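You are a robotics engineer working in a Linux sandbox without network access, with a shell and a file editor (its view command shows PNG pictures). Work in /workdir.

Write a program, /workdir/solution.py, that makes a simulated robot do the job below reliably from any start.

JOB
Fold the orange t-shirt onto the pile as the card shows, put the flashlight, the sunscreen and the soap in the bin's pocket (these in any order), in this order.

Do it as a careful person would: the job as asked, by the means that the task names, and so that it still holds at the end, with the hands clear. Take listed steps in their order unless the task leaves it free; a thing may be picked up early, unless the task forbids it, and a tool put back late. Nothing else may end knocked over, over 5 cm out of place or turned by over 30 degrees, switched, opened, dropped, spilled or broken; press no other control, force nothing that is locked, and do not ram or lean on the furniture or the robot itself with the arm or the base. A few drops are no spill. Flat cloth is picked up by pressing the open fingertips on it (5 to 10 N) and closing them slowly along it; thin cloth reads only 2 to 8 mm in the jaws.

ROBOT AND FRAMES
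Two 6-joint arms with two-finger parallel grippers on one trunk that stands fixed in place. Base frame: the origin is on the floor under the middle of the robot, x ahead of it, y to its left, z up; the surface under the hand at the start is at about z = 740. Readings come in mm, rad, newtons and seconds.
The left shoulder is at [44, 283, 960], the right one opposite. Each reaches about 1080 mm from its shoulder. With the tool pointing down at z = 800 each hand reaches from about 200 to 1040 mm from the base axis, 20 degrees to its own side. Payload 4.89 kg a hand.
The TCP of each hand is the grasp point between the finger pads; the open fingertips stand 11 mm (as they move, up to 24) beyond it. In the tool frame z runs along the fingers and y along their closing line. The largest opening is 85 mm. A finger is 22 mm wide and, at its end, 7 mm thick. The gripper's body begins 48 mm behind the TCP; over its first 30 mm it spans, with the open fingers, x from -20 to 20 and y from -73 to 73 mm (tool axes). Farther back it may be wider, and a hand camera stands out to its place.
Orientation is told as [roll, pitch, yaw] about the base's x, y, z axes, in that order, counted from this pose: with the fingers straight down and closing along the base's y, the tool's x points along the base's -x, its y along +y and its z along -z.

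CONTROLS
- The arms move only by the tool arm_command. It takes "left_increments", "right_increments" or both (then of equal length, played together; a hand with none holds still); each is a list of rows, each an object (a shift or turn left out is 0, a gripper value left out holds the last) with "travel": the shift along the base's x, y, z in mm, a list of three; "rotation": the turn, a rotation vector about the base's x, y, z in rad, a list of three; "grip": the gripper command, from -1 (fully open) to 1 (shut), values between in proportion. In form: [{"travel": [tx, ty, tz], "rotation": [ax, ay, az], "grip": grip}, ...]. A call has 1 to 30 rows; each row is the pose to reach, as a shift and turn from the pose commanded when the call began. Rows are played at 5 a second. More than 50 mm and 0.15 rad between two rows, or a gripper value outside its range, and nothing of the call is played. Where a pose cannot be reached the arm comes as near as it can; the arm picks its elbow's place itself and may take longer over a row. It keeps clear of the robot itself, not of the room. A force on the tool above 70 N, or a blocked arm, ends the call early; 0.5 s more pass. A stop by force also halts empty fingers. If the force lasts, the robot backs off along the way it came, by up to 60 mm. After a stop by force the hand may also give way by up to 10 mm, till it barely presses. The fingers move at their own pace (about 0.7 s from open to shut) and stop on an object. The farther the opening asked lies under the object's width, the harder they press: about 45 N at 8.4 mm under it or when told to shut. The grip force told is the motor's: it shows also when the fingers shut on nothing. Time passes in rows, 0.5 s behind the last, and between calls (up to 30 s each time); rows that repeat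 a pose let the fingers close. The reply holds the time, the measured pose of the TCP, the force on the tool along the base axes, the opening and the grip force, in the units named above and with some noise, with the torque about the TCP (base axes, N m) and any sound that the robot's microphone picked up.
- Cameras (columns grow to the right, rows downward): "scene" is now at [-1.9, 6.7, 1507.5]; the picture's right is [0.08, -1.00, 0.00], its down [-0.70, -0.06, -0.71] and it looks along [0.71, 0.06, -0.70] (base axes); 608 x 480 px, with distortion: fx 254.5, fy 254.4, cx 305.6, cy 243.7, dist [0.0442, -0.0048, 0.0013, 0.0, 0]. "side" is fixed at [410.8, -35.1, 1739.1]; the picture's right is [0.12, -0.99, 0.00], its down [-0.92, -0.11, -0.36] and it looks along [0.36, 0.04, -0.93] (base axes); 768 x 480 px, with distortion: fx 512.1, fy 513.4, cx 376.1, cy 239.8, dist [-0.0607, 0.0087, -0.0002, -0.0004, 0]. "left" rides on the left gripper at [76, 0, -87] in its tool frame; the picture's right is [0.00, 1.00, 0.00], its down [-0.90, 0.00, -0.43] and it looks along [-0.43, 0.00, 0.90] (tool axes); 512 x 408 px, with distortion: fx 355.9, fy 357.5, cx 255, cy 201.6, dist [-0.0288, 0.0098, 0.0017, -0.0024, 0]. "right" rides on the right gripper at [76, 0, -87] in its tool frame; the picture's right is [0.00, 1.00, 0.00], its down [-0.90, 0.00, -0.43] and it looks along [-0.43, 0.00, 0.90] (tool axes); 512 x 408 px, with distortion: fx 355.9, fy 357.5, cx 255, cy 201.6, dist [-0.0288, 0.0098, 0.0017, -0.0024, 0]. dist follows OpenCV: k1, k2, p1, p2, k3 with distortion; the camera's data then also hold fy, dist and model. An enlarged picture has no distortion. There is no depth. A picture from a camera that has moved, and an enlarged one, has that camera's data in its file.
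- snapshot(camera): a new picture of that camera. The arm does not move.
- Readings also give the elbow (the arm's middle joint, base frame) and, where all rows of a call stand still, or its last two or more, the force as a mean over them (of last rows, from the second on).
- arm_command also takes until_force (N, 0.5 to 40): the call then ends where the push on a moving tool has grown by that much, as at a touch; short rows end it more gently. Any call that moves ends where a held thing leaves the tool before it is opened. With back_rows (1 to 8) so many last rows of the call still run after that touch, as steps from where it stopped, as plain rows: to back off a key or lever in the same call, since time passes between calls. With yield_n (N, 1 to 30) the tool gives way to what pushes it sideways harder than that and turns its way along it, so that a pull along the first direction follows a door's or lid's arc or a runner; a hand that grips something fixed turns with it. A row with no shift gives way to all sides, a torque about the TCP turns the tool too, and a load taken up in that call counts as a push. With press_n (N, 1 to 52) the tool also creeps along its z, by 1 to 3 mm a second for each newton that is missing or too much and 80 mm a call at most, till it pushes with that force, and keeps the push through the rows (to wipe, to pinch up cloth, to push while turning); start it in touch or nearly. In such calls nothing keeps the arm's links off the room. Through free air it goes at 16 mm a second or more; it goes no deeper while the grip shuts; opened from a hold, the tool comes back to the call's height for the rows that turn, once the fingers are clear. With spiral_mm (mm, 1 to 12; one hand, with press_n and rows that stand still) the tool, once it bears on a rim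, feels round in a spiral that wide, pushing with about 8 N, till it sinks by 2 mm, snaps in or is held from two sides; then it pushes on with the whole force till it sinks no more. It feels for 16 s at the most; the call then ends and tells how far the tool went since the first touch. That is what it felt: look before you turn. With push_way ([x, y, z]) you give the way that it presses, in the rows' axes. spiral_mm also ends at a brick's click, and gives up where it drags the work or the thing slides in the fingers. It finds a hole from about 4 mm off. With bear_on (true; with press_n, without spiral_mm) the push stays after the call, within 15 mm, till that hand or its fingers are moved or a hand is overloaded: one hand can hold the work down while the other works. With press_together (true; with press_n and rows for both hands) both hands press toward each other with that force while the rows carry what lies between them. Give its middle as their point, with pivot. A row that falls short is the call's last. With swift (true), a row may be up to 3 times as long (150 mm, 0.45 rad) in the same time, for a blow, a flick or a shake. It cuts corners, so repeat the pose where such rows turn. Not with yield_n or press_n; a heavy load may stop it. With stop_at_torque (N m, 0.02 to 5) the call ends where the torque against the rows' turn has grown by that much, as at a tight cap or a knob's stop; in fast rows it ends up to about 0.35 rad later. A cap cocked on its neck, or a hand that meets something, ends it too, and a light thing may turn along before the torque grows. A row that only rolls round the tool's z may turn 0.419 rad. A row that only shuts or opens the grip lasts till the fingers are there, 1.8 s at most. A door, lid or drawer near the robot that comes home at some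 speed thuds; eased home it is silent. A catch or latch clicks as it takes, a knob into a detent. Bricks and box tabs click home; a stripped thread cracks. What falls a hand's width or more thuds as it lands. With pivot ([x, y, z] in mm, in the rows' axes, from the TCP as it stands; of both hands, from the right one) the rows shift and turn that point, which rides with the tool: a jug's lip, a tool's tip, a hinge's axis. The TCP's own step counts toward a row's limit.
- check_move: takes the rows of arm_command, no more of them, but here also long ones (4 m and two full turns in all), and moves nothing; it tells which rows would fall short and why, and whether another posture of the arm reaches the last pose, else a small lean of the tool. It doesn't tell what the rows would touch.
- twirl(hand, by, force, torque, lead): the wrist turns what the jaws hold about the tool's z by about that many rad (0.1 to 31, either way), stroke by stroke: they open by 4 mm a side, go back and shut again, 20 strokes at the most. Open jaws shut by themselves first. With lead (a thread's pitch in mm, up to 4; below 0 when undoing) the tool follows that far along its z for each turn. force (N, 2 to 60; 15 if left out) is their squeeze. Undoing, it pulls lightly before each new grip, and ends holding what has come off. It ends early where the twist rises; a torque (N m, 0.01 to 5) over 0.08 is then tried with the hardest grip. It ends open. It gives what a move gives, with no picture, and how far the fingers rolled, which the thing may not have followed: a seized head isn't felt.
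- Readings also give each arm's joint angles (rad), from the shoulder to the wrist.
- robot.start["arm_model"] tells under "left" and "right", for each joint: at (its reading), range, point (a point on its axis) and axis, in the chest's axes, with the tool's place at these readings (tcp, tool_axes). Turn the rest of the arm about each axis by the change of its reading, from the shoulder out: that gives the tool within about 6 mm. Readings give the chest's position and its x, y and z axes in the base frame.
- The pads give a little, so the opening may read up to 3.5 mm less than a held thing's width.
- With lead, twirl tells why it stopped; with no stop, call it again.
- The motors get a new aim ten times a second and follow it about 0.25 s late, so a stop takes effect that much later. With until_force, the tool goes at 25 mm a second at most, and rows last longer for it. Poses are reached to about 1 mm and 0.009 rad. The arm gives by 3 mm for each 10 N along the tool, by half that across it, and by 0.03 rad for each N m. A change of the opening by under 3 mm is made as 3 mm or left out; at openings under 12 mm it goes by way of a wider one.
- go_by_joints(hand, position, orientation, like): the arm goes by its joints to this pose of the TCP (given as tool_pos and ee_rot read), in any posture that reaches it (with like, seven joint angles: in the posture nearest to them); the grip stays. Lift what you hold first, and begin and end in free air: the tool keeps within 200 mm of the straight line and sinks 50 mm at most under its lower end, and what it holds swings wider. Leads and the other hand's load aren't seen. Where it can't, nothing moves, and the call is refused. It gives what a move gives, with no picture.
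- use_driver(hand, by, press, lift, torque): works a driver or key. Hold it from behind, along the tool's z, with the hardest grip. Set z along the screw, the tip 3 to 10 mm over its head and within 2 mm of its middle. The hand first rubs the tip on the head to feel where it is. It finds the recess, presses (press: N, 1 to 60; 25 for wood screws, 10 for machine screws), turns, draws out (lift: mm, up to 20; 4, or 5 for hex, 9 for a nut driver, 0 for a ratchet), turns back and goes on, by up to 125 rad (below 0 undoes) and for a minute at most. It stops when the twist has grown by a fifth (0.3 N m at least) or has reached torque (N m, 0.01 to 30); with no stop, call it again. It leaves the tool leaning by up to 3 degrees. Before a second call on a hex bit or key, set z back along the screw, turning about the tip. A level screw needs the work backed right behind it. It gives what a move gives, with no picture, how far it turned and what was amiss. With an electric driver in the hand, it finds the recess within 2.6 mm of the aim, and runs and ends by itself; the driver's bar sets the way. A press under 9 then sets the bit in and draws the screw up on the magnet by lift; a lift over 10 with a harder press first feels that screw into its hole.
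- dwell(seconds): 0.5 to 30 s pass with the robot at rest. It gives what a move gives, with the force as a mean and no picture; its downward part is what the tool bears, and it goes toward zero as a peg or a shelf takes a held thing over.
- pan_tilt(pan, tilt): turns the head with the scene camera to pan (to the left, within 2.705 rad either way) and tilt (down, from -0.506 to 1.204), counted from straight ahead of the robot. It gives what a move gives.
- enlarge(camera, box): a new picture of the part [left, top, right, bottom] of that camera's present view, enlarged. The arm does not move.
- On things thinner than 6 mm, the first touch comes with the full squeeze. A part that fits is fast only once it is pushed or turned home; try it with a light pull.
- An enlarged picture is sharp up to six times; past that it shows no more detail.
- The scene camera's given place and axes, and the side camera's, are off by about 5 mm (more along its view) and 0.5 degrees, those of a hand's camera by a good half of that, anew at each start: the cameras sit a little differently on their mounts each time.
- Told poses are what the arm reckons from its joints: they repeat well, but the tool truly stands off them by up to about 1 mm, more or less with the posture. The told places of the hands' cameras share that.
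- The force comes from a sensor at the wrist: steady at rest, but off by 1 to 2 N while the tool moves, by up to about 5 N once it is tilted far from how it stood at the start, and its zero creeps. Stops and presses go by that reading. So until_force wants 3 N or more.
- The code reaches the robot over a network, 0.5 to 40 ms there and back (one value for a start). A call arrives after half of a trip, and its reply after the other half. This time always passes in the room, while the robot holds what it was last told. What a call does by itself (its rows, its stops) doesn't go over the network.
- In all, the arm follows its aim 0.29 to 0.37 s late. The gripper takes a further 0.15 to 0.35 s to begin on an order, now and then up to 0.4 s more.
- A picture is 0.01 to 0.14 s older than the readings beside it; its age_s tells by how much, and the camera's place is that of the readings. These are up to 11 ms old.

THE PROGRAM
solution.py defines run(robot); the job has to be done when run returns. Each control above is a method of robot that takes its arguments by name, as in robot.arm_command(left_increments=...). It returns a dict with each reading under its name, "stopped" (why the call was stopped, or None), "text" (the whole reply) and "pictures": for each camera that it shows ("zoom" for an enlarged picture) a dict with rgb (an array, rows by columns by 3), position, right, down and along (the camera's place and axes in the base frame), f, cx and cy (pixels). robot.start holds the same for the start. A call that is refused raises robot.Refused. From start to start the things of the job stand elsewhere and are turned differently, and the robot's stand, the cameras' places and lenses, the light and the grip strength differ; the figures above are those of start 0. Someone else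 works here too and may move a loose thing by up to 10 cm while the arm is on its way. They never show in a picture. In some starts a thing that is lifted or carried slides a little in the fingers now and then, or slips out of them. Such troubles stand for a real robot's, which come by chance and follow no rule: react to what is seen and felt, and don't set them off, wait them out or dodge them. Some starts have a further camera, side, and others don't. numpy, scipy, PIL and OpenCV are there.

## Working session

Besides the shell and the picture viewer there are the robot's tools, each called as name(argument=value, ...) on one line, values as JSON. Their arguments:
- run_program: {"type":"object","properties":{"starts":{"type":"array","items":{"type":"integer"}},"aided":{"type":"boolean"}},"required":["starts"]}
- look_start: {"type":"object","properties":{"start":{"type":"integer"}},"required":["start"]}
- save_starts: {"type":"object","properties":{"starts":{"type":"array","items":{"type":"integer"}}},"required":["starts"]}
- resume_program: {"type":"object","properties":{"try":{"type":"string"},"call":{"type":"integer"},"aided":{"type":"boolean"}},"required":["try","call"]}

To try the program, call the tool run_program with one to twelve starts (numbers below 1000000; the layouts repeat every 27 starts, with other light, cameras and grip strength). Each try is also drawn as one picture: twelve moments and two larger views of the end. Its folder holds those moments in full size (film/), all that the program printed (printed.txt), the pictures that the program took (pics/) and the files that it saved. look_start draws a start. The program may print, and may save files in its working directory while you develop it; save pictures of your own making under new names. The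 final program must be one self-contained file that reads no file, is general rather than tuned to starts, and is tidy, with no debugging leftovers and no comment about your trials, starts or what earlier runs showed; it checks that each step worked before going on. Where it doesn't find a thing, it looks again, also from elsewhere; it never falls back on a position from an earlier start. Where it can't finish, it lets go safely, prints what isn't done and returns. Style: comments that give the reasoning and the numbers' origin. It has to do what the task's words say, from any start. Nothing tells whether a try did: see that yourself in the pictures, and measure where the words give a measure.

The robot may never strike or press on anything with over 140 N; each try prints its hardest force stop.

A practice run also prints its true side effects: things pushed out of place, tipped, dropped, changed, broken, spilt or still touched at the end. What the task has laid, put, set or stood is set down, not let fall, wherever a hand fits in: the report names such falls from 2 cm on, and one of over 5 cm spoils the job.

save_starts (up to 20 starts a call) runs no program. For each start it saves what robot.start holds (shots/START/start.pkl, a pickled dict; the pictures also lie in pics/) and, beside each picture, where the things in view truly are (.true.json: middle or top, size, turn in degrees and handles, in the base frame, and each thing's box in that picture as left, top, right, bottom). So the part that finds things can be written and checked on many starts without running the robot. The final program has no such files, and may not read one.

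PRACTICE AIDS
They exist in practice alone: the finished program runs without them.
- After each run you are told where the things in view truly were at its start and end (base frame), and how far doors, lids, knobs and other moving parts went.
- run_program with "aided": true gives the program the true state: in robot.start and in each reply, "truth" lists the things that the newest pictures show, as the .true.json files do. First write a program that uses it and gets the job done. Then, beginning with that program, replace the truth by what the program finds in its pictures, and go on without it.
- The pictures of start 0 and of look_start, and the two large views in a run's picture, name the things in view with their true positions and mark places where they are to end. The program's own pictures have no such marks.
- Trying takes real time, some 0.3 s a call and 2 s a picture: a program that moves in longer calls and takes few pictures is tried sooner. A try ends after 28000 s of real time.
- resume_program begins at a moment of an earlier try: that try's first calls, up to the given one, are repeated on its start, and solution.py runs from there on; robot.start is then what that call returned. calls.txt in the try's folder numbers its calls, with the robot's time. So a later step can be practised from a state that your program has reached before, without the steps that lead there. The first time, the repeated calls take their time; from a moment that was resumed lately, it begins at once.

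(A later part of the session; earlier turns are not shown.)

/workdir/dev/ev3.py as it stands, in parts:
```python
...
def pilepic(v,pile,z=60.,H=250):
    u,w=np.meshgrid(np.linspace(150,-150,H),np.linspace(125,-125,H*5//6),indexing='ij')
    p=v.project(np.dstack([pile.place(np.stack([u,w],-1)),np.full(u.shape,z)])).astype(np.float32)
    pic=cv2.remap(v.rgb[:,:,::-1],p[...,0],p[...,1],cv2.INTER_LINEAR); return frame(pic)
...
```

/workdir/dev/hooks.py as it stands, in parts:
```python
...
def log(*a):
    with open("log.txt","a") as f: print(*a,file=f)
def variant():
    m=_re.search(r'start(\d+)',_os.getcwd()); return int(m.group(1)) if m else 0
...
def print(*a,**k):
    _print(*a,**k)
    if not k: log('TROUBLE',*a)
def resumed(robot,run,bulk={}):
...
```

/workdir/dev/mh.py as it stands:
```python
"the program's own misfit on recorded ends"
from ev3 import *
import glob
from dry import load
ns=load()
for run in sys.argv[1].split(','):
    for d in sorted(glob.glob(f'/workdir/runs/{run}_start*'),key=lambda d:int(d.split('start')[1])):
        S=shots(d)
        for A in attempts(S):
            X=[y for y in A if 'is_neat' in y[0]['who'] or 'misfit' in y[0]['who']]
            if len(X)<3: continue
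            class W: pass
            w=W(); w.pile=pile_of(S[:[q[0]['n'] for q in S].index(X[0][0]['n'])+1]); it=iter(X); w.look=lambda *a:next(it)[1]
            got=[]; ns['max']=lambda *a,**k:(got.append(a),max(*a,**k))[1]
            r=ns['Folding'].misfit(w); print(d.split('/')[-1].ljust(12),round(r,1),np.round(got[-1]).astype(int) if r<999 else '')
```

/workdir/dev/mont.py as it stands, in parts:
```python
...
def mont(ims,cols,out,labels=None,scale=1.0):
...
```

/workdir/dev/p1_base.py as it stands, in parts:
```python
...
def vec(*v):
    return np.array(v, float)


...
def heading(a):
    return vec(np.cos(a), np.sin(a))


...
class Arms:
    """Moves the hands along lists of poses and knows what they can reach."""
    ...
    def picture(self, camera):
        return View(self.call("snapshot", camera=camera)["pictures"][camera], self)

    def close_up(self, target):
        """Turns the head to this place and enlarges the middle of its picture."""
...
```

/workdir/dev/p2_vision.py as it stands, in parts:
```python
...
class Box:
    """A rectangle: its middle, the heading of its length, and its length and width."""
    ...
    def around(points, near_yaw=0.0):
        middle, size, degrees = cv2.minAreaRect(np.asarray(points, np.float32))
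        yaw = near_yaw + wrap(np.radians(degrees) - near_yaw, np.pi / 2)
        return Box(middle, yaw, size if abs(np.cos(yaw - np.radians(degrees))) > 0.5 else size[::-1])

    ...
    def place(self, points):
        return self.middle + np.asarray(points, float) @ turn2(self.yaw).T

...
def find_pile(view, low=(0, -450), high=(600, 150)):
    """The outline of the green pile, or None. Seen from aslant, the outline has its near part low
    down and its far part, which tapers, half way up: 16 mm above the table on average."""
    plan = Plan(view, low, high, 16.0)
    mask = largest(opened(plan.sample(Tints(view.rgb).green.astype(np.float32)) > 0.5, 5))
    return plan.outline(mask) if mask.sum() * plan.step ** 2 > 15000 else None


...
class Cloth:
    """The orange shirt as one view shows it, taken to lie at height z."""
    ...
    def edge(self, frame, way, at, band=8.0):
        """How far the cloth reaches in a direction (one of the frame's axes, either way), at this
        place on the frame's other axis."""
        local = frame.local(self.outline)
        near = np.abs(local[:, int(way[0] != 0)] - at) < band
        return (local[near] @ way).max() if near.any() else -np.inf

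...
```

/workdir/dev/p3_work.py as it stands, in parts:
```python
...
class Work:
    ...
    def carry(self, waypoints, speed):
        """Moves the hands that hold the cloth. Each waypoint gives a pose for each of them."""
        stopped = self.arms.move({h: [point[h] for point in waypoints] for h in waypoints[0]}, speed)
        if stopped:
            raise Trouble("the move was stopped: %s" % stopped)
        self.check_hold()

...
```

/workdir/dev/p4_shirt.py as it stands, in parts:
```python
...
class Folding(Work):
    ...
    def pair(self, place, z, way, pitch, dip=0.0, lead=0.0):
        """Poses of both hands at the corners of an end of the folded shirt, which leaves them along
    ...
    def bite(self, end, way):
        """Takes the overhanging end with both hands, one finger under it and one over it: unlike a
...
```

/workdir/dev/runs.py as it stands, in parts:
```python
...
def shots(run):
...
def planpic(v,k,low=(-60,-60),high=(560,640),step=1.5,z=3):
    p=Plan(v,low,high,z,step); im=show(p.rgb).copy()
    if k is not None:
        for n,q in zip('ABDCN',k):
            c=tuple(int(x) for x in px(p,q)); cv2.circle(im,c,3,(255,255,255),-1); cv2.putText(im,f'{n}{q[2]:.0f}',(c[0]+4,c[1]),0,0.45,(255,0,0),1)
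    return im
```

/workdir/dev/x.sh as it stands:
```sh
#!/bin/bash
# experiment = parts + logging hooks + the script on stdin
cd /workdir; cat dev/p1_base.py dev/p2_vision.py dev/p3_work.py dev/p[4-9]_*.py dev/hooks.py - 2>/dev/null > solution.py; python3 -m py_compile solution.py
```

run_program(starts=[100,101,102,103,104,105,106,107,108,109,110,111])

```text
start 100: the program ran to its end; ended at 296 s after 154 calls; force stops 0; side effects: none; picture: runs/030_start100/film.png
truly, at the start (base frame, mm): orange t-shirt middle [935.0, 311.0, 766.0], its own corners (two of the hem, then the upper outer ends) [[950.0, 300.0, 741.0], [935.0, 365.0, 741.0], [924.0, 405.0, 745.0], [977.0, 222.0, 741.0]], the middle of its top edge [968.0, 421.0, 741.0], 24% lying open; flashlight middle [812.0, -265.0, 755.0], turned 13.0 degrees; bin's pocket top [738.0, -46.0, 744.0], turned -170.0 degrees; sunscreen middle [875.0, -370.0, 787.0], turned -147.0 degrees; soap middle [769.0, -365.0, 754.0], turned -48.0 degrees
truly, at the end (base frame, mm): orange t-shirt middle [932.0, -22.0, 800.0], its own corners (two of the hem, then the upper outer ends) [[1025.0, 38.0, 798.0], [1035.0, -35.0, 797.0], [929.0, -1.0, 797.0], [958.0, -21.0, 811.0]], the middle of its top edge [1027.0, -4.0, 791.0], 27% lying open; flashlight middle [750.0, -102.0, 759.0], turned 173.0 degrees; bin's pocket top [738.0, -46.0, 744.0], turned -170.0 degrees; sunscreen middle [720.0, 60.0, 791.0], turned -170.0 degrees; soap middle [733.0, -3.0, 758.0], turned 10.0 degrees
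done

start 101: the program ran to its end; ended at 320 s after 169 calls; force stops 0; side effects: none; picture: runs/030_start101/film.png
truly, at the start (base frame, mm): orange t-shirt middle [802.0, 281.0, 766.0], its own corners (two of the hem, then the upper outer ends) [[819.0, 274.0, 741.0], [789.0, 333.0, 741.0], [770.0, 371.0, 745.0], [863.0, 204.0, 741.0]], the middle of its top edge [810.0, 396.0, 741.0], 24% lying open; flashlight middle [798.0, -392.0, 755.0], turned -97.0 degrees; bin's pocket top [687.0, -140.0, 744.0], turned -165.0 degrees; sunscreen middle [958.0, -383.0, 787.0], turned 20.0 degrees; soap middle [661.0, -392.0, 754.0], turned 121.0 degrees
truly, at the end (base frame, mm): orange t-shirt middle [875.0, -101.0, 799.0], its own corners (two of the hem, then the upper outer ends) [[982.0, -42.0, 798.0], [985.0, -105.0, 801.0], [917.0, -140.0, 804.0], [858.0, -112.0, 794.0]], the middle of its top edge [968.0, -58.0, 797.0], 28% lying open; flashlight middle [698.0, -203.0, 759.0], turned -147.0 degrees; bin's pocket top [687.0, -140.0, 744.0], turned -165.0 degrees; sunscreen middle [662.0, -37.0, 791.0], turned 15.0 degrees; soap middle [674.0, -99.0, 758.0], turned -164.0 degrees
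done

start 102: the program ran to its end; ended at 302 s after 151 calls; force stops 0; side effects: none; picture: runs/030_start102/film.png
truly, at the start (base frame, mm): orange t-shirt middle [795.0, 401.0, 766.0], its own corners (two of the hem, then the upper outer ends) [[813.0, 394.0, 741.0], [780.0, 452.0, 741.0], [758.0, 488.0, 745.0], [861.0, 326.0, 741.0]], the middle of its top edge [796.0, 515.0, 741.0], 24% lying open; flashlight middle [897.0, -155.0, 755.0], turned -33.0 degrees; bin's pocket top [694.0, 84.0, 744.0], turned -176.0 degrees; sunscreen middle [812.0, -107.0, 787.0], turned -101.0 degrees; soap middle [669.0, -168.0, 754.0], turned 52.0 degrees; camp bin middle [841.0, 95.0, 758.0], turned -86.0 degrees; folded green t-shirt middle [894.0, 96.0, 775.0], turned -85.0 degrees; folded green t-shirt middle [895.0, 103.0, 754.0], turned -87.0 degrees
truly, at the end (base frame, mm): orange t-shirt middle [887.0, 96.0, 798.0], its own corners (two of the hem, then the upper outer ends) [[984.0, 124.0, 792.0], [981.0, 62.0, 794.0], [896.0, 130.0, 798.0], [913.0, 145.0, 803.0]], the middle of its top edge [997.0, 95.0, 792.0], 28% lying open; flashlight middle [695.0, 16.0, 759.0], turned -151.0 degrees; bin's pocket top [694.0, 85.0, 744.0], turned -176.0 degrees; sunscreen middle [686.0, 187.0, 791.0], turned -176.0 degrees; soap middle [689.0, 124.0, 758.0], turned -175.0 degrees
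done

start 103: the program ran to its end; ended at 290 s after 152 calls; force stops 0; side effects: none; picture: runs/030_start103/film.png
truly, at the start (base frame, mm): orange t-shirt middle [855.0, 321.0, 766.0], its own corners (two of the hem, then the upper outer ends) [[872.0, 312.0, 741.0], [846.0, 373.0, 741.0], [830.0, 412.0, 745.0], [910.0, 239.0, 741.0]], the middle of its top edge [871.0, 435.0, 741.0], 24% lying open; flashlight middle [812.0, -195.0, 755.0], turned -160.0 degrees; bin's pocket top [690.0, 14.0, 744.0], turned -167.0 degrees; sunscreen middle [699.0, -174.0, 787.0], turned 176.0 degrees; soap middle [636.0, -275.0, 754.0], turned 116.0 degrees; folded green t-shirt middle [886.0, 57.0, 775.0], turned -76.0 degrees; camp bin middle [834.0, 47.0, 758.0], turned -77.0 degrees; folded green t-shirt middle [885.0, 66.0, 754.0], turned -78.0 degrees
truly, at the end (base frame, mm): orange t-shirt middle [869.0, 60.0, 800.0], its own corners (two of the hem, then the upper outer ends) [[956.0, 94.0, 795.0], [990.0, 52.0, 800.0], [871.0, 88.0, 794.0], [876.0, 102.0, 806.0]], the middle of its top edge [975.0, 71.0, 798.0], 27% lying open; flashlight middle [703.0, -49.0, 759.0], turned -13.0 degrees; bin's pocket top [690.0, 14.0, 744.0], turned -167.0 degrees; sunscreen middle [664.0, 115.0, 791.0], turned -167.0 degrees; soap middle [678.0, 54.0, 758.0], turned -168.0 degrees
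the soap has been moved
done

start 104: the program ran to its end; ended at 274 s after 147 calls; force stops 0; side effects: none; picture: runs/030_start104/film.png
truly, at the start (base frame, mm): orange t-shirt middle [862.0, 243.0, 766.0], its own corners (two of the hem, then the upper outer ends) [[881.0, 242.0, 741.0], [831.0, 287.0, 741.0], [799.0, 314.0, 745.0], [947.0, 192.0, 741.0]], the middle of its top edge [827.0, 353.0, 741.0], 24% lying open; flashlight middle [748.0, -328.0, 755.0], turned -140.0 degrees; bin's pocket top [698.0, -78.0, 744.0], turned 171.0 degrees; sunscreen middle [851.0, -380.0, 787.0], turned 146.0 degrees; soap middle [636.0, -358.0, 754.0], turned 136.0 degrees; camp bin middle [844.0, -100.0, 758.0], turned -99.0 degrees
truly, at the end (base frame, mm): orange t-shirt middle [885.0, -102.0, 800.0], its own corners (two of the hem, then the upper outer ends) [[991.0, -96.0, 793.0], [987.0, -147.0, 795.0], [881.0, -106.0, 791.0], [913.0, -33.0, 805.0]], the middle of its top edge [987.0, -124.0, 799.0], 27% lying open; flashlight middle [690.0, -150.0, 759.0], turned -31.0 degrees; bin's pocket top [698.0, -78.0, 744.0], turned 171.0 degrees; sunscreen middle [712.0, 22.0, 791.0], turned 172.0 degrees; soap middle [705.0, -45.0, 758.0], turned 172.0 degrees
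done

start 105: the program ran to its end; ended at 299 s after 156 calls; force stops 0; side effects: none; picture: runs/030_start105/film.png
truly, at the start (base frame, mm): orange t-shirt middle [898.0, 396.0, 766.0], its own corners (two of the hem, then the upper outer ends) [[917.0, 398.0, 741.0], [862.0, 436.0, 741.0], [827.0, 460.0, 745.0], [989.0, 357.0, 741.0]], the middle of its top edge [850.0, 501.0, 741.0], 24% lying open; flashlight middle [865.0, -131.0, 755.0], turned -8.0 degrees; bin's pocket top [711.0, 94.0, 744.0], turned 176.0 degrees; sunscreen middle [810.0, -299.0, 787.0], turned 63.0 degrees; soap middle [741.0, -127.0, 754.0], turned 113.0 degrees; camp bin middle [858.0, 84.0, 758.0], turned -94.0 degrees; folded green t-shirt middle [911.0, 78.0, 775.0], turned -92.0 degrees; folded green t-shirt middle [909.0, 78.0, 754.0], turned -95.0 degrees
truly, at the end (base frame, mm): orange t-shirt middle [902.0, 82.0, 799.0], its own corners (two of the hem, then the upper outer ends) [[1025.0, 108.0, 804.0], [994.0, 54.0, 799.0], [899.0, 122.0, 794.0], [925.0, 151.0, 806.0]], the middle of its top edge [958.0, 71.0, 813.0], 27% lying open; flashlight middle [702.0, 25.0, 759.0], turned -19.0 degrees; bin's pocket top [710.0, 94.0, 744.0], turned 176.0 degrees; sunscreen middle [717.0, 199.0, 791.0], turned -3.0 degrees; soap middle [709.0, 133.0, 758.0], turned 175.0 degrees
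done

start 106: the program ran to its end; ended at 306 s after 152 calls; force stops 0; side effects: none; picture: runs/030_start106/film.png
truly, at the start (base frame, mm): orange t-shirt middle [850.0, 407.0, 766.0], its own corners (two of the hem, then the upper outer ends) [[867.0, 400.0, 741.0], [836.0, 459.0, 741.0], [815.0, 496.0, 745.0], [913.0, 331.0, 741.0]], the middle of its top edge [854.0, 522.0, 741.0], 24% lying open; flashlight middle [797.0, -329.0, 755.0], turned -170.0 degrees; bin's pocket top [661.0, 11.0, 744.0], turned 174.0 degrees; sunscreen middle [948.0, -256.0, 787.0], turned -168.0 degrees; soap middle [738.0, -237.0, 754.0], turned -160.0 degrees; camp bin middle [808.0, -4.0, 758.0], turned -96.0 degrees; folded green t-shirt middle [861.0, -12.0, 775.0], turned -94.0 degrees; folded green t-shirt middle [859.0, -13.0, 754.0], turned -97.0 degrees
truly, at the end (base frame, mm): orange t-shirt middle [853.0, -7.0, 798.0], its own corners (two of the hem, then the upper outer ends) [[961.0, 29.0, 799.0], [953.0, -26.0, 796.0], [882.0, 41.0, 794.0], [863.0, -57.0, 799.0]], the middle of its top edge [962.0, -1.0, 795.0], 26% lying open; flashlight middle [654.0, -66.0, 759.0], turned -19.0 degrees; bin's pocket top [661.0, 11.0, 744.0], turned 174.0 degrees; sunscreen middle [672.0, 108.0, 791.0], turned 175.0 degrees; soap middle [666.0, 42.0, 758.0], turned -6.0 degrees
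done

start 107: the program ran to its end; ended at 308 s after 160 calls; force stops 0; side effects: none; picture: runs/030_start107/film.png
truly, at the start (base frame, mm): orange t-shirt middle [910.0, 193.0, 766.0], its own corners (two of the hem, then the upper outer ends) [[926.0, 183.0, 741.0], [902.0, 245.0, 741.0], [886.0, 285.0, 745.0], [963.0, 109.0, 741.0]], the middle of its top edge [928.0, 306.0, 741.0], 24% lying open; flashlight middle [979.0, -338.0, 755.0], turned 10.0 degrees; bin's pocket top [704.0, -44.0, 744.0], turned 177.0 degrees; sunscreen middle [934.0, -254.0, 787.0], turned 160.0 degrees; soap middle [780.0, -409.0, 754.0], turned 114.0 degrees; camp bin middle [852.0, -51.0, 758.0], turned -93.0 degrees
truly, at the end (base frame, mm): orange t-shirt middle [886.0, -55.0, 799.0], its own corners (two of the hem, then the upper outer ends) [[996.0, -46.0, 801.0], [989.0, -89.0, 801.0], [902.0, -27.0, 794.0], [867.0, -47.0, 794.0]], the middle of its top edge [985.0, -62.0, 791.0], 26% lying open; flashlight middle [704.0, -112.0, 759.0], turned 23.0 degrees; bin's pocket top [704.0, -44.0, 744.0], turned 177.0 degrees; sunscreen middle [709.0, 56.0, 791.0], turned 177.0 degrees; soap middle [708.0, -14.0, 758.0], turned 177.0 degrees
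the soap is not in the fingers
done

start 108: the program ran to its end; ended at 300 s after 155 calls; force stops 0; side effects: none; picture: runs/030_start108/film.png
truly, at the start (base frame, mm): orange t-shirt middle [921.0, 360.0, 766.0], its own corners (two of the hem, then the upper outer ends) [[939.0, 356.0, 741.0], [899.0, 409.0, 741.0], [873.0, 443.0, 745.0], [995.0, 295.0, 741.0]], the middle of its top edge [908.0, 475.0, 741.0], 24% lying open; flashlight middle [763.0, -334.0, 755.0], turned -36.0 degrees; bin's pocket top [674.0, 46.0, 744.0], turned 170.0 degrees; sunscreen middle [883.0, -295.0, 787.0], turned -111.0 degrees; soap middle [758.0, -204.0, 754.0], turned -84.0 degrees; camp bin middle [819.0, 21.0, 758.0], turned -100.0 degrees; folded green t-shirt middle [871.0, 9.0, 775.0], turned -99.0 degrees; folded green t-shirt middle [869.0, 7.0, 754.0], turned -101.0 degrees
truly, at the end (base frame, mm): orange t-shirt middle [864.0, 14.0, 799.0], its own corners (two of the hem, then the upper outer ends) [[968.0, 9.0, 795.0], [968.0, -41.0, 799.0], [873.0, 49.0, 794.0], [900.0, 59.0, 816.0]], the middle of its top edge [964.0, -15.0, 792.0], 26% lying open; flashlight middle [662.0, -19.0, 759.0], turned -27.0 degrees; bin's pocket top [674.0, 46.0, 744.0], turned 170.0 degrees; sunscreen middle [693.0, 151.0, 791.0], turned 170.0 degrees; soap middle [679.0, 89.0, 758.0], turned -10.0 degrees
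the soap has been moved
done

start 109: the program ran to its end; ended at 283 s after 148 calls; force stops 0; side effects: none; picture: runs/030_start109/film.png
truly, at the start (base frame, mm): orange t-shirt middle [932.0, 203.0, 766.0], its own corners (two of the hem, then the upper outer ends) [[947.0, 192.0, 741.0], [929.0, 256.0, 741.0], [917.0, 296.0, 745.0], [977.0, 115.0, 741.0]], the middle of its top edge [961.0, 314.0, 741.0], 23% lying open; flashlight middle [922.0, -415.0, 755.0], turned 94.0 degrees; bin's pocket top [701.0, -131.0, 744.0], turned -177.0 degrees; sunscreen middle [907.0, -311.0, 787.0], turned -160.0 degrees; soap middle [736.0, -391.0, 754.0], turned -66.0 degrees
truly, at the end (base frame, mm): orange t-shirt middle [896.0, -122.0, 799.0], its own corners (two of the hem, then the upper outer ends) [[1007.0, -107.0, 801.0], [1006.0, -153.0, 796.0], [900.0, -95.0, 801.0], [930.0, -56.0, 804.0]], the middle of its top edge [994.0, -133.0, 803.0], 26% lying open; flashlight middle [703.0, -188.0, 759.0], turned 157.0 degrees; bin's pocket top [701.0, -131.0, 744.0], turned -177.0 degrees; sunscreen middle [696.0, -28.0, 791.0], turned -177.0 degrees; soap middle [700.0, -96.0, 758.0], turned 3.0 degrees
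done

start 110: the program ran to its end; ended at 281 s after 144 calls; force stops 0; side effects: none; picture: runs/030_start110/film.png
truly, at the start (base frame, mm): orange t-shirt middle [938.0, 280.0, 766.0], its own corners (two of the hem, then the upper outer ends) [[957.0, 277.0, 741.0], [912.0, 326.0, 741.0], [883.0, 357.0, 745.0], [1018.0, 222.0, 741.0]], the middle of its top edge [914.0, 392.0, 741.0], 24% lying open; flashlight middle [948.0, -302.0, 755.0], turned 61.0 degrees; bin's pocket top [724.0, -33.0, 744.0], turned 168.0 degrees; sunscreen middle [867.0, -358.0, 787.0], turned 44.0 degrees; soap middle [736.0, -375.0, 754.0], turned -57.0 degrees
truly, at the end (base frame, mm): orange t-shirt middle [904.0, -67.0, 800.0], its own corners (two of the hem, then the upper outer ends) [[1030.0, -57.0, 802.0], [1003.0, -106.0, 804.0], [918.0, -84.0, 803.0], [935.0, -18.0, 805.0]], the middle of its top edge [998.0, -93.0, 808.0], 26% lying open; flashlight middle [712.0, -91.0, 759.0], turned 14.0 degrees; bin's pocket top [724.0, -33.0, 744.0], turned 168.0 degrees; sunscreen middle [745.0, 71.0, 791.0], turned -12.0 degrees; soap middle [731.0, 5.0, 758.0], turned -12.0 degrees
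done

start 111: the program ran to its end; ended at 906 s after 425 calls; force stops 0; side effects: none; picture: runs/030_start111/film.png
truly, at the start (base frame, mm): orange t-shirt middle [866.0, 327.0, 766.0], its own corners (two of the hem, then the upper outer ends) [[885.0, 324.0, 741.0], [840.0, 374.0, 741.0], [812.0, 405.0, 745.0], [946.0, 269.0, 741.0]], the middle of its top edge [843.0, 440.0, 741.0], 24% lying open; flashlight middle [802.0, -353.0, 755.0], turned -154.0 degrees; bin's pocket top [758.0, -52.0, 744.0], turned -174.0 degrees; sunscreen middle [718.0, -333.0, 787.0], turned 68.0 degrees; soap middle [850.0, -260.0, 754.0], turned 90.0 degrees
truly, at the end (base frame, mm): orange t-shirt middle [949.0, -35.0, 798.0], its own corners (two of the hem, then the upper outer ends) [[1053.0, 19.0, 803.0], [1054.0, -38.0, 799.0], [954.0, -47.0, 798.0], [973.0, 29.0, 800.0]], the middle of its top edge [1050.0, -33.0, 804.0], 27% lying open; flashlight middle [766.0, -132.0, 759.0], turned -22.0 degrees; bin's pocket top [758.0, -52.0, 744.0], turned -174.0 degrees; sunscreen middle [749.0, 41.0, 791.0], turned 6.0 degrees; soap middle [758.0, -31.0, 758.0], turned -174.0 degrees
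the shirt is 26 mm off the pile's shape; folding it again
the shirt does not lie face down with its hem nearest
the shirt does not lie face down with its hem nearest
the shirt does not lie face down with its hem nearest
the shirt does not lie flat
the soap is not in the fingers
done
```

```bash
cd /workdir/dev; cat ev3.py | head -30; grep -H misfit ../runs/030_*/log.txt | grep -v snap | grep -v arm_ | sed 's/.*start//; s/\/log.txt: *misfit//' | cut -c1-9 | tr '\n' ';'; echo; python3 mh.py 030 | cut -c1-120; python3 ev3.py 030 "[100,101,102,103,104,105,106,107,108,109,110,111]" 4
```

```text
"per attempt: spread, strip, packet, overhanging packet, on the pile, heights"
import sys
from ev import *
def attempts(S):
    A=[]
    for x in S:
        w=x[0]['who']
        if w[1:3]==['look','spread'] and (not A or any('spread'!=y[0]['who'][2] and 'lay_out'!=y[0]['who'][2] for y in A[-1])): A.append([])
        if A: A[-1].append(x)
    return A
def pilepic(v,pile,z=60.,H=250):
    u,w=np.meshgrid(np.linspace(150,-150,H),np.linspace(125,-125,H*5//6),indexing='ij')
    p=v.project(np.dstack([pile.place(np.stack([u,w],-1)),np.full(u.shape,z)])).astype(np.float32)
    pic=cv2.remap(v.rgb[:,:,::-1],p[...,0],p[...,1],cv2.INTER_LINEAR); return frame(pic)
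def frame(pic):
    h,w=pic.shape[:2]; s=h/300; cv2.rectangle(pic,(int(w/2-94.5*s),int(h/2-114.5*s)),(int(w/2+94.5*s),int(h/2+114.5*s)),(255,255,255),1); return pic
def ev3(run,starts,cols=2):
    ims=[];lab=[]
    for s in starts:
        S=shots(f'/workdir/runs/{run}_start{s}')
        for A in attempts(S):
            def pick(f,i=-1):
                X=[x for x in A if f(x[0]['who'])]; return X[i] if X else None
            row=[]
            for x,z in ((pick(lambda w:w[2]=='find_body'),5),(pick(lambda w:w[1:3]==['look','fold_in_half']),10)):
                if x is None: row.append(np.zeros((250,125 if z==5 else 208,3),np.uint8)); continue
                c=Box.around(Cloth(x[1],z).outline).middle; h=vec(250,125) if z==5 else vec(150,125)
                row.append(cv2.resize(planpic(x[1],x[2] if z>5 else None,c-h,c+h,2.0 if z==5 else 1.2,z),(125 if z==5 else 208,250)))
            if not row[0].any(): continue
            x=pick(lambda w:'is_neat' in w or 'misfit' in w,0); pic=hm=np.zeros((250,208,3),np.uint8)
100 15.41;101 14.07;102 14.16;103 16.5;104 12.56;105 21.28;106 14.49;107 15.27;108 11.49;109 13.99;110 16.11;111 25.99;111 16.69;Traceback (most recent call last):
  File "/workdir/dev/mh.py", line 15, in <module>
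    r=ns['Folding'].misfit(w); print(d.split('/')[-1].ljust(12),round(r,1),np.round(got[-1]).astype(int) if r<999 else '')
  File "solution.py", line 1936, in g
    r=f(*a,**k); after(r,*a,**k); return r
  File "solution.py", line 1572, in misfit
    views = [self.look(pile.middle, height, "left", yaw) for height, yaw in ((450, 0.0), (300, -0.9), (300, 0.5))]
                       ^^^^^^^^^^^
AttributeError: 'NoneType' object has no attribute 'middle'
Traceback (most recent call last):
  File "/workdir/dev/ev3.py", line 42, in <module>
    if __name__=='__main__': ev3(sys.argv[1],*[eval(a) for a in sys.argv[2:]])
                             ~~~^^^^^^^^^^^^^^^^^^^^^^^^^^^^^^^^^^^^^^^^^^^^^^
  File "/workdir/dev/ev3.py", line 32, in ev3
    m,v,k=x; pile=pile_of(S[:[q[0]['n'] for q in S].index(m['n'])+1]); pic=pilepic(v,pile)
                                                                           ~~~~~~~^^^^^^^^
  File "/workdir/dev/ev3.py", line 13, in pilepic
    p=v.project(np.dstack([pile.place(np.stack([u,w],-1)),np.full(u.shape,z)])).astype(np.float32)
                           ^^^^^^^^^^
AttributeError: 'NoneType' object has no attribute 'place'
```

View /workdir/view/a.png

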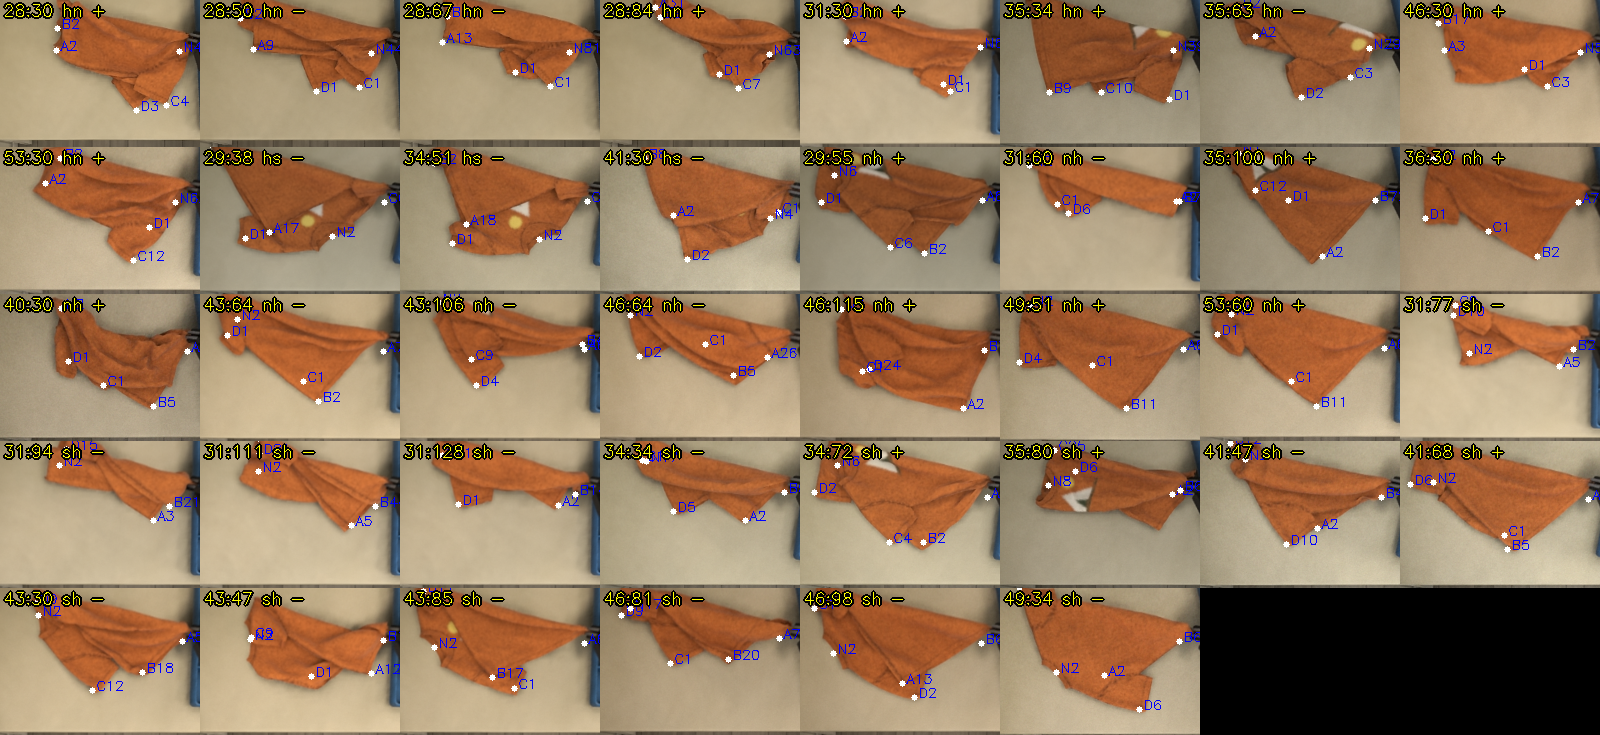

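```bash
cd /workdir/dev; cat mh.py; cat > ev4.py <<'E'
"ends of unaided runs with hooks: on the pile from above and from aslant"
from ev3 import *
run,starts=sys.argv[1],eval(sys.argv[2]); ims=[];lab=[]
for s in starts:
    S=shots(f'/workdir/runs/{run}_start{s}'); pile=None; k=0
    for m,v,_ in S:
        if m['who'][1:3]==['look','lay_on_pile']: pile=Box.around(find_pile(v)); k=0
        if 'misfit' in m['who']:
            k+=1
            if k==1: a=pilepic(v,pile,60.,330)
            if k==3: ims.append(np.hstack([a,pilepic(v,pile,60.,330)])); lab.append(str(s))
mont(ims,3,'/workdir/view/a.png',lab,1.0)
E
python3 ev4.py 030 "range(100,112)"
```

```text
"the program's own misfit on recorded ends"
from ev3 import *
import glob
from dry import load
ns=load()
for run in sys.argv[1].split(','):
    for d in sorted(glob.glob(f'/workdir/runs/{run}_start*'),key=lambda d:int(d.split('start')[1])):
        S=shots(d)
        for A in attempts(S):
            X=[y for y in A if 'is_neat' in y[0]['who'] or 'misfit' in y[0]['who']]
            if len(X)<3: continue
            class W: pass
            w=W(); w.pile=pile_of(S[:[q[0]['n'] for q in S].index(X[0][0]['n'])+1]); it=iter(X); w.look=lambda *a:next(it)[1]
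            got=[]; ns['max']=lambda *a,**k:(got.append(a),max(*a,**k))[1]
            r=ns['Folding'].misfit(w); print(d.split('/')[-1].ljust(12),round(r,1),np.round(got[-1]).astype(int) if r<999 else '')
```

View /workdir/view/a.png

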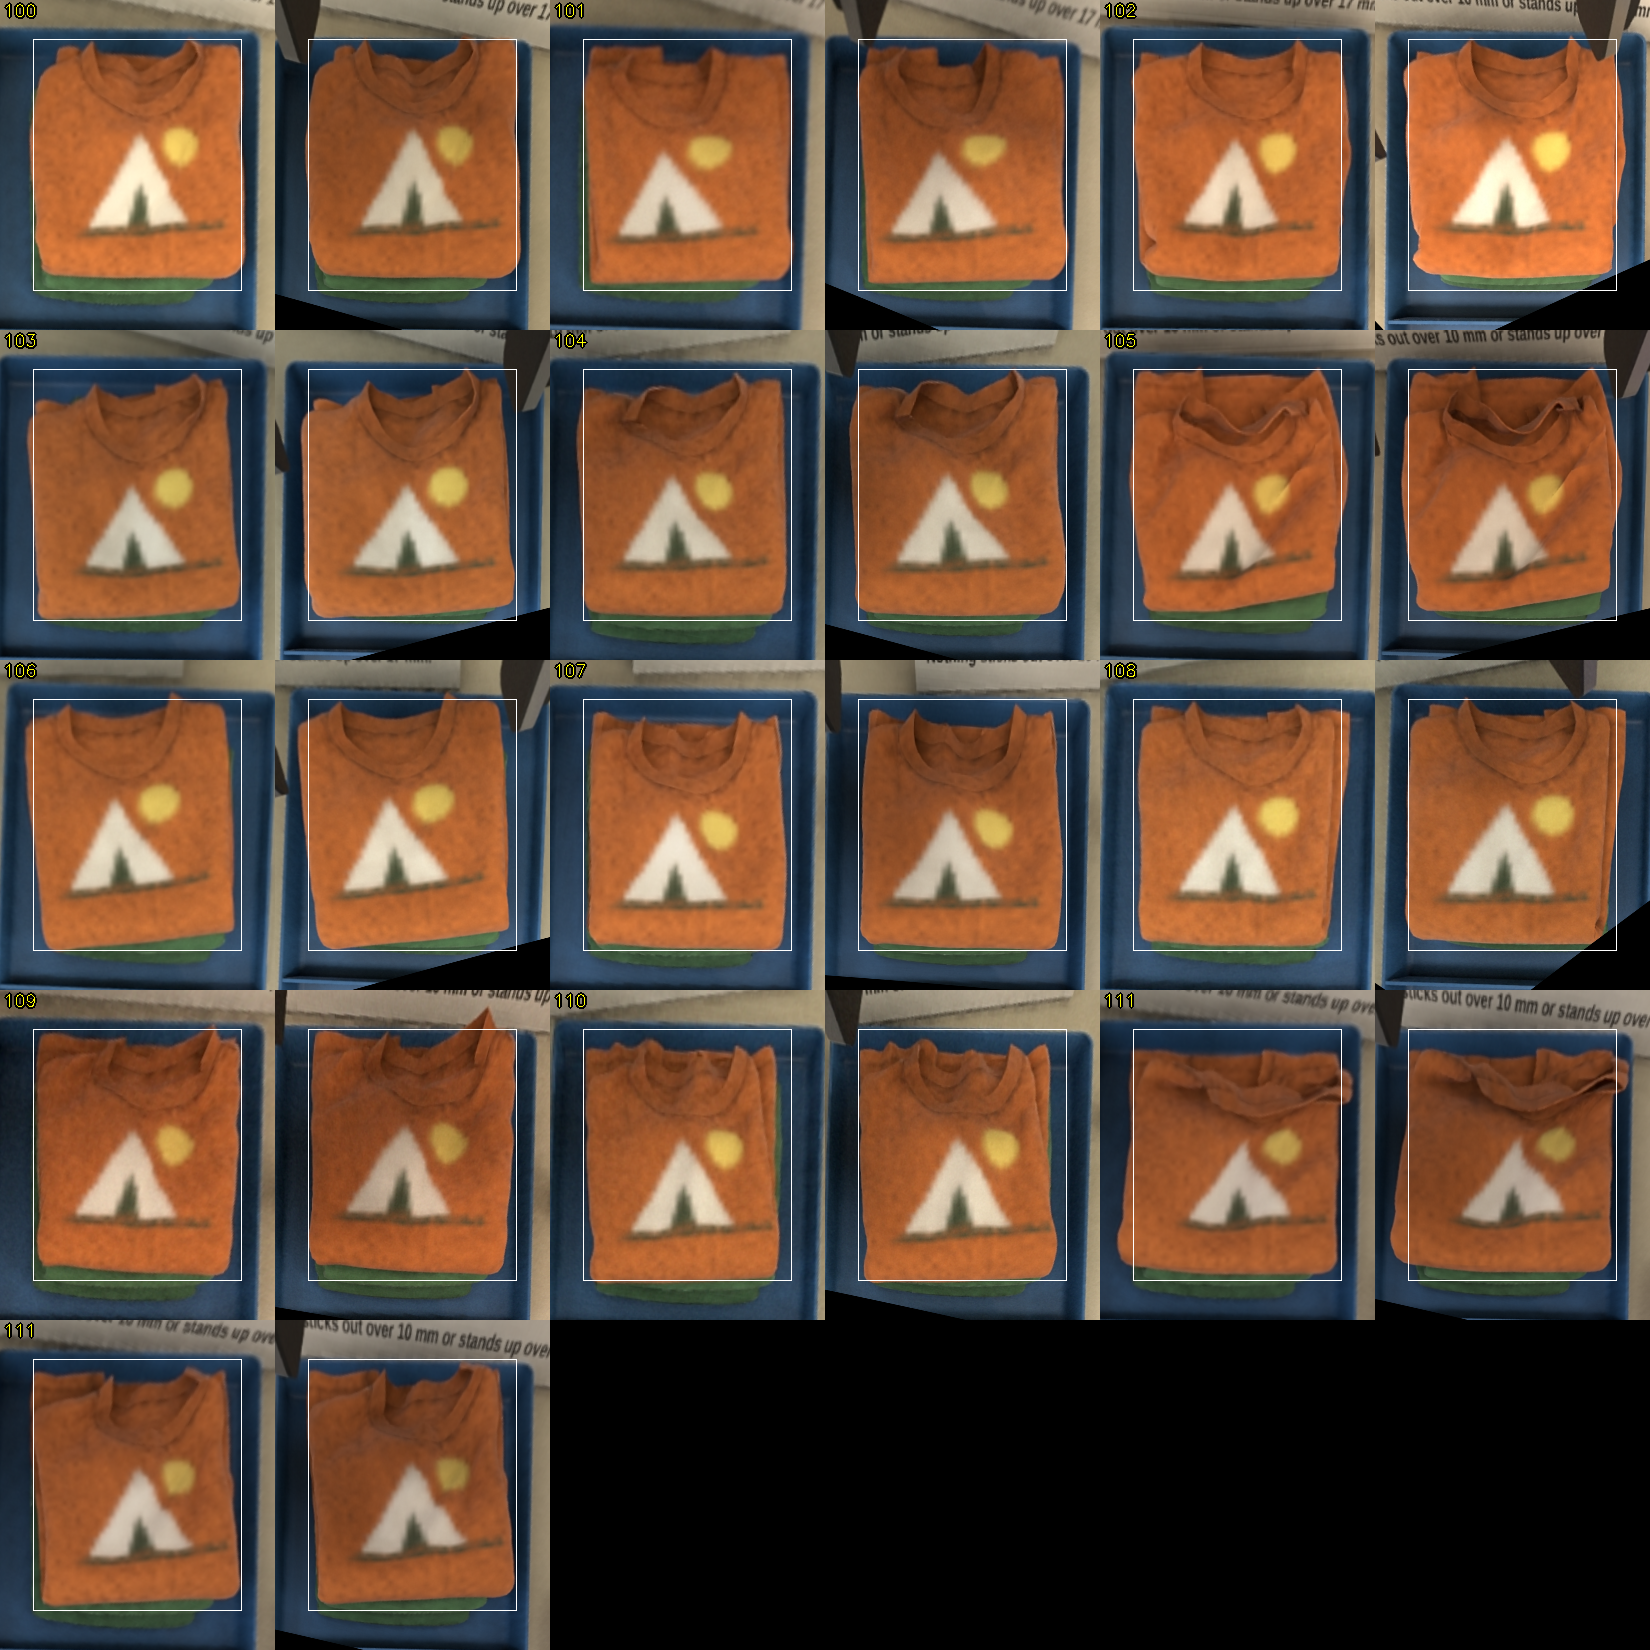

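```bash
cd /workdir/dev; python3 - <<'E'
import re,glob
for f in sorted(glob.glob('/workdir/runs/030*/log.txt')):
    L=open(f).read().split('\n'); out=[]; ctx=''
    for i,l in enumerate(L):
        if l.startswith('['): ctx=l.split()[2]
        if l.startswith('  edge'): out.append(l.strip())
        if l.startswith('  box') and ('overhang' in ctx or 'look<fold_in_half' in ctx):
            v=[float(x) for x in re.findall(r'-?\d+\.?\d*',l)]; out.append('%s x%d a%.2f %dx%d'%('oh' if 'overhang' in ctx else 'PACKET',v[0]+v[3]/2,v[2],v[3],v[4]))
        if 'arm_ bite<' in l and 'carry<' in L[i+1]: out.append('w'+'/'.join(re.findall(r' w([\d.]+)',l)))
        if l.startswith('  hanging'): out.append(l.strip()[:-2])
        if l.startswith('  relief'): out.append('rel'+l[l.index('['):])
        if l.startswith('  misfit'): out.append(l.strip()[:11]+'\n')
    print(f.split('/')[-2][-3:],' '.join(out).rstrip())
E
cat > ev5.py <<'E'
from ev3 import *
ims=[];lab=[]
for s in eval(sys.argv[2]):
    S=shots(f'/workdir/runs/{sys.argv[1]}_start{s}'); done=False
    for m,v,_ in S:
        w=m['who']
        if w[1:3] in (['look','fold_in_half'],['look','overhang']) and (done or w[2]=='fold_in_half'):
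            done=True; c=Box.around(Cloth(v,10).outline).middle; h=vec(150,125); ims.append(planpic(v,None,c-h,c+h,1.1,10)); lab.append(f'{s}:{m["n"]}')
        if w[:2]==['close_up','lay_on_pile']: ims.append(cv2.resize(v.rgb[:,:,::-1],(300,273))[:,36:264]); lab.append('')
        if 'misfit' in w: break
ims=[cv2.resize(i,(228,273)) for i in ims]
mont(ims,7,'/workdir/view/a.png',lab,1.0)
E
python3 ev5.py 030 "[105,111,104]"
```

```text
100 edge 2.2 oh x392 a0.00 426x180 w6.4/3.6 PACKET x316 a-0.00 216x182 oh x163 a-0.09 212x184 w5.6/8.8 hanging -17.0 rel[25.5 34.5 40.5] misfit 15.4
101 edge -1.2 oh x395 a-0.01 425x178 w5.5/4.8 PACKET x382 a0.06 219x181 oh x172 a-0.25 220x184 oh x160 a-0.02 210x183 w8.8/7.7 hanging -9.5 rel[24.  34.5 36. ] misfit 14.0
102 edge 4.2 oh x392 a-0.03 426x181 w4.0/4.8 PACKET x299 a-0.21 215x190 oh x160 a-0.10 207x191 w8.4/8.4 hanging -3.5 rel[21.  30.  31.5] misfit 14.1
103 edge 5.4 oh x390 a0.00 428x174 w7.0/3.7 PACKET x298 a0.07 217x180 oh x156 a-0.03 210x177 w6.7/8.1 hanging -7.5 rel[15.  31.5 33. ] misfit 16.5
104 edge 6.7 oh x393 a-0.01 430x175 w6.5/4.1 PACKET x380 a-0.00 218x188 oh x164 a-0.05 212x190 w8.3/8.0 hanging 7.0 rel[27.  37.5 39. ] misfit 12.5
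105 edge 3.4 oh x400 a0.00 432x180 w4.4/4.4 PACKET x282 a0.00 212x192 oh x153 a-0.16 209x191 oh x150 a-0.06 207x191 w6.4/9.2 hanging -3.0 rel[25.5 37.5 40.5] misfit 21.2
106 edge -0.9 oh x394 a0.00 434x178 w6.4/3.7 PACKET x356 a0.01 221x179 oh x172 a-0.06 222x178 oh x162 a0.00 210x178 w8.5/7.1 hanging -4.5 rel[22.5 30.  31.5] misfit 14.4
107 edge 2.0 oh x398 a0.00 434x174 w6.1/4.0 PACKET x352 a0.04 217x182 oh x169 a-0.07 218x181 oh x156 a0.00 206x180 w7.9/7.6 hanging -2.0 rel[28.5 37.5 40.5] misfit 15.2
108 edge 7.5 oh x400 a0.00 436x176 w5.2/3.6 PACKET x318 a0.00 218x184 oh x152 a-0.09 203x182 w6.4/7.6 hanging -14.5 rel[19.5 30.  31.5] misfit 11.4
109 edge 4.3 oh x392 a0.00 430x178 w5.5/6.0 PACKET x374 a0.01 217x182 oh x159 a-0.06 207x183 w8.4/8.4 hanging -11.8 rel[27.  31.5 33. ] misfit 13.9
110 edge 1.0 oh x404 a0.00 440x172 w4.8/3.6 PACKET x325 a0.02 218x179 oh x166 a-0.09 224x177 w6.8/6.4 hanging -1.5 rel[25.5 34.5 37.5] misfit 16.1
111 edge 5.1 oh x386 a-0.02 427x193 w3.9/4.8 PACKET x335 a-0.01 219x196 oh x156 a-0.18 199x195 oh x157 a-0.06 203x193 w6.7/8.1 hanging -7.5 rel[19.5 31.5 37.5] misfit 25.9
 oh x393 a-0.02 426x173 w3.9/3.6 PACKET x330 a-0.00 216x178 oh x161 a-0.05 213x180 w8.1/8.1 hanging -8.8 rel[21.  30.  31.5] misfit 16.6
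```

View /workdir/view/a.png

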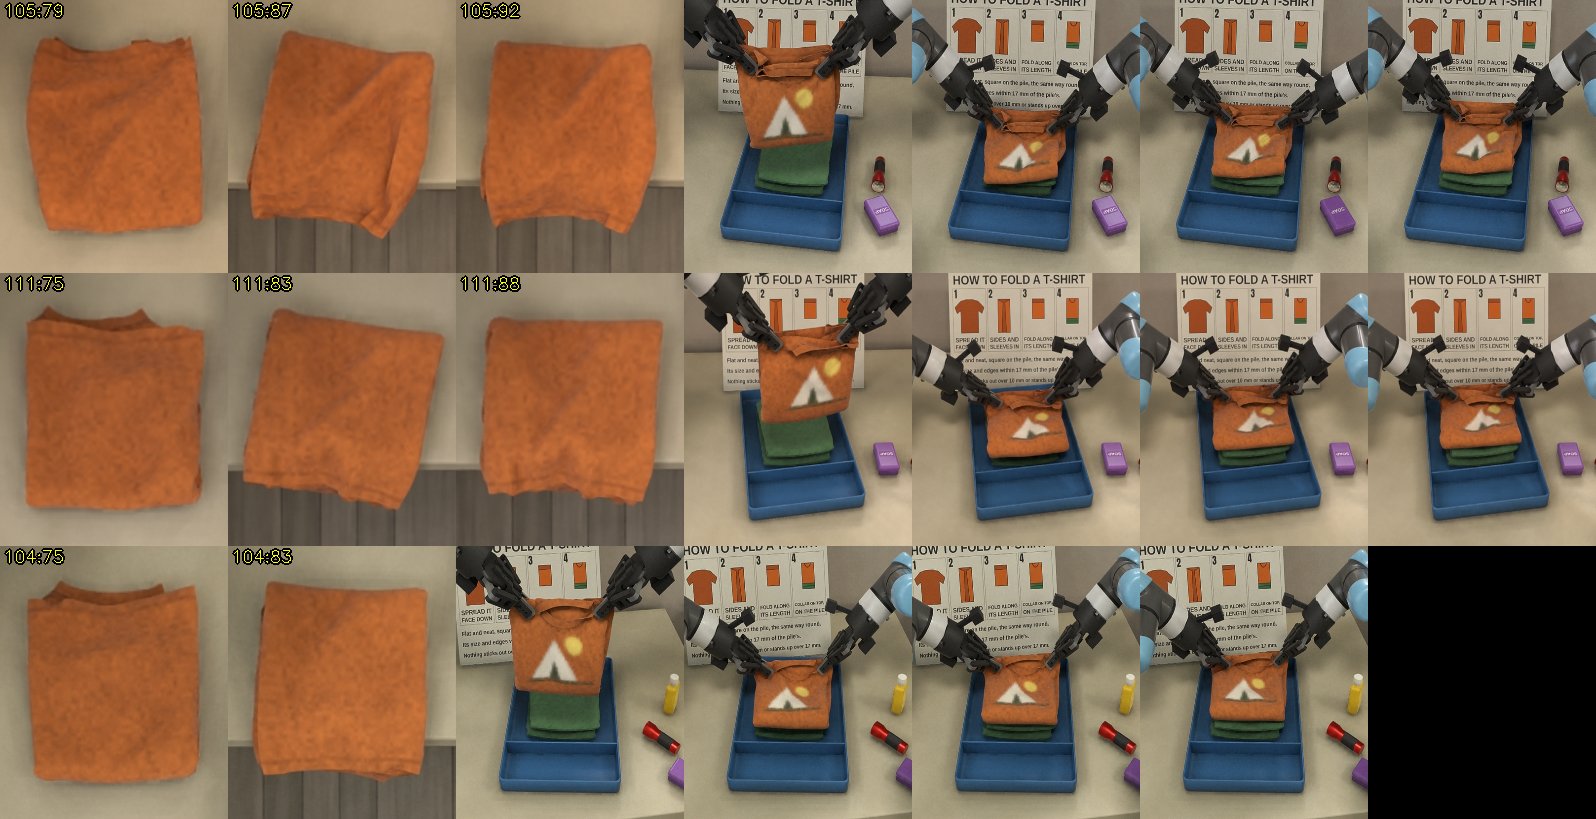

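```bash
cd /workdir/dev; sed -n '86,90p' ../runs/030_start111/calls.txt | cut -c1-120; grep -n "^\[8[6-9]\]" ../runs/030_start111/log.txt | cut -c1-120; cat > e20.py <<'E'
LEN={111:219.,105:212.}
def setup(robot):
    s=variant(); w=resumed(robot,f'030_start{s}'); length=LEN[s]; over=61
    cloth=Cloth(w.arms.picture('left'),8); box=Box.around(cloth.outline)
    box=Box(box.place(((box.size[0]-length)/2,0)),box.yaw,(length,box.size[1]))
    left,right=(cloth.edge(box,vec(0,side),over+15-length/2) for side in (1,-1))
    return w,box,box.place((-length/2,(left-right)/2))
def hang_up(w,packet,depth):
    length,way=packet.size[0],packet.yaw; hanging=length-depth; fold=packet.place((length/2,0))
    w.carry([w.pair(fold-hanging*np.cos(a)*heading(way),hanging*np.sin(a)+lift,way,a+0.1) for a,lift in ((0.6,10),(1.0,15),(1.4,85))],200)
    w.arms.close_up((*fold,180))
E
cat > e21.py <<'E'
_mv=Arms.move
def stepwise(self,paths,*a,**k):
    if len(paths.get('left',[]))==6:
        for i in range(6):
            r=_mv(self,{h:[p[i]] for h,p in paths.items()},*a,**k)
            if i in (0,1,2,4): self.picture('left'); self.picture('right')
        return r
    return _mv(self,paths,*a,**k)
Arms.move=stepwise
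def main(robot):
    w,packet,end=setup(robot); hang_up(w,packet,w.bite(end,packet.yaw))
E
cat e20.py e21.py | ./x.sh
```

```text
86 184.4 s arm_command
87 186.1 s arm_command
88 186.1 s snapshot
89 189.3 s arm_command
90 194.6 s arm_command
110:[86] arm_ slide<<genexpr><<genexpr> real=1881 t=184.4 L[ 48. 129.  36.] y-0.0 l0.01 F[ 0.4 -0.3  0.1] w85.1
111:[87] arm_ travel<travel<look real=1891 t=186.1 L[-64. 130. 353.] y-0.0 l0.07 F[ 0.9 -0.4  0.5] w85.1
112:[88] snap picture<look<overhang real=1893 t=186.1
114:[89] arm_ travel<travel<bite real=1896 t=189.3 L[-43. 174.  94.] y0.9 l0.77 F[ 1.2  2.1 -0.5] w85.1 R[-47.  98.  95.
```

resume_program(try="030_start111", call=88, aided=true)

```text
start 111: the program ran to its end; ended at 207 s after 18 calls; force stops 0; side effects: camp tee is still touched; picture: runs/031_start111/film.png
truly, at the start (base frame, mm): orange t-shirt middle [866.0, 327.0, 766.0], its own corners (two of the hem, then the upper outer ends) [[885.0, 324.0, 741.0], [840.0, 374.0, 741.0], [812.0, 405.0, 745.0], [946.0, 269.0, 741.0]], the middle of its top edge [843.0, 440.0, 741.0], 24% lying open; flashlight middle [802.0, -353.0, 755.0], turned -154.0 degrees; bin's pocket top [758.0, -52.0, 744.0], turned -174.0 degrees; sunscreen middle [718.0, -333.0, 787.0], turned 68.0 degrees; soap middle [850.0, -260.0, 754.0], turned 90.0 degrees
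truly, at the end (base frame, mm): orange t-shirt middle [752.0, 245.0, 927.0], its own corners (two of the hem, then the upper outer ends) [[751.0, 289.0, 1016.0], [743.0, 215.0, 1028.0], [769.0, 274.0, 920.0], [745.0, 301.0, 961.0]], the middle of its top edge [733.0, 221.0, 994.0], 8% lying open; flashlight middle [802.0, -353.0, 755.0], turned -154.0 degrees; bin's pocket top [758.0, -52.0, 744.0], turned -174.0 degrees; sunscreen middle [718.0, -333.0, 787.0], turned 68.0 degrees; soap middle [850.0, -260.0, 754.0], turned 90.0 degrees; camp bin middle [905.0, -36.0, 758.0], turned -84.0 degrees; folded green t-shirt middle [958.0, -33.0, 775.0], turned -83.0 degrees; folded green t-shirt middle [958.0, -25.0, 754.0], turned -85.0 degrees
```

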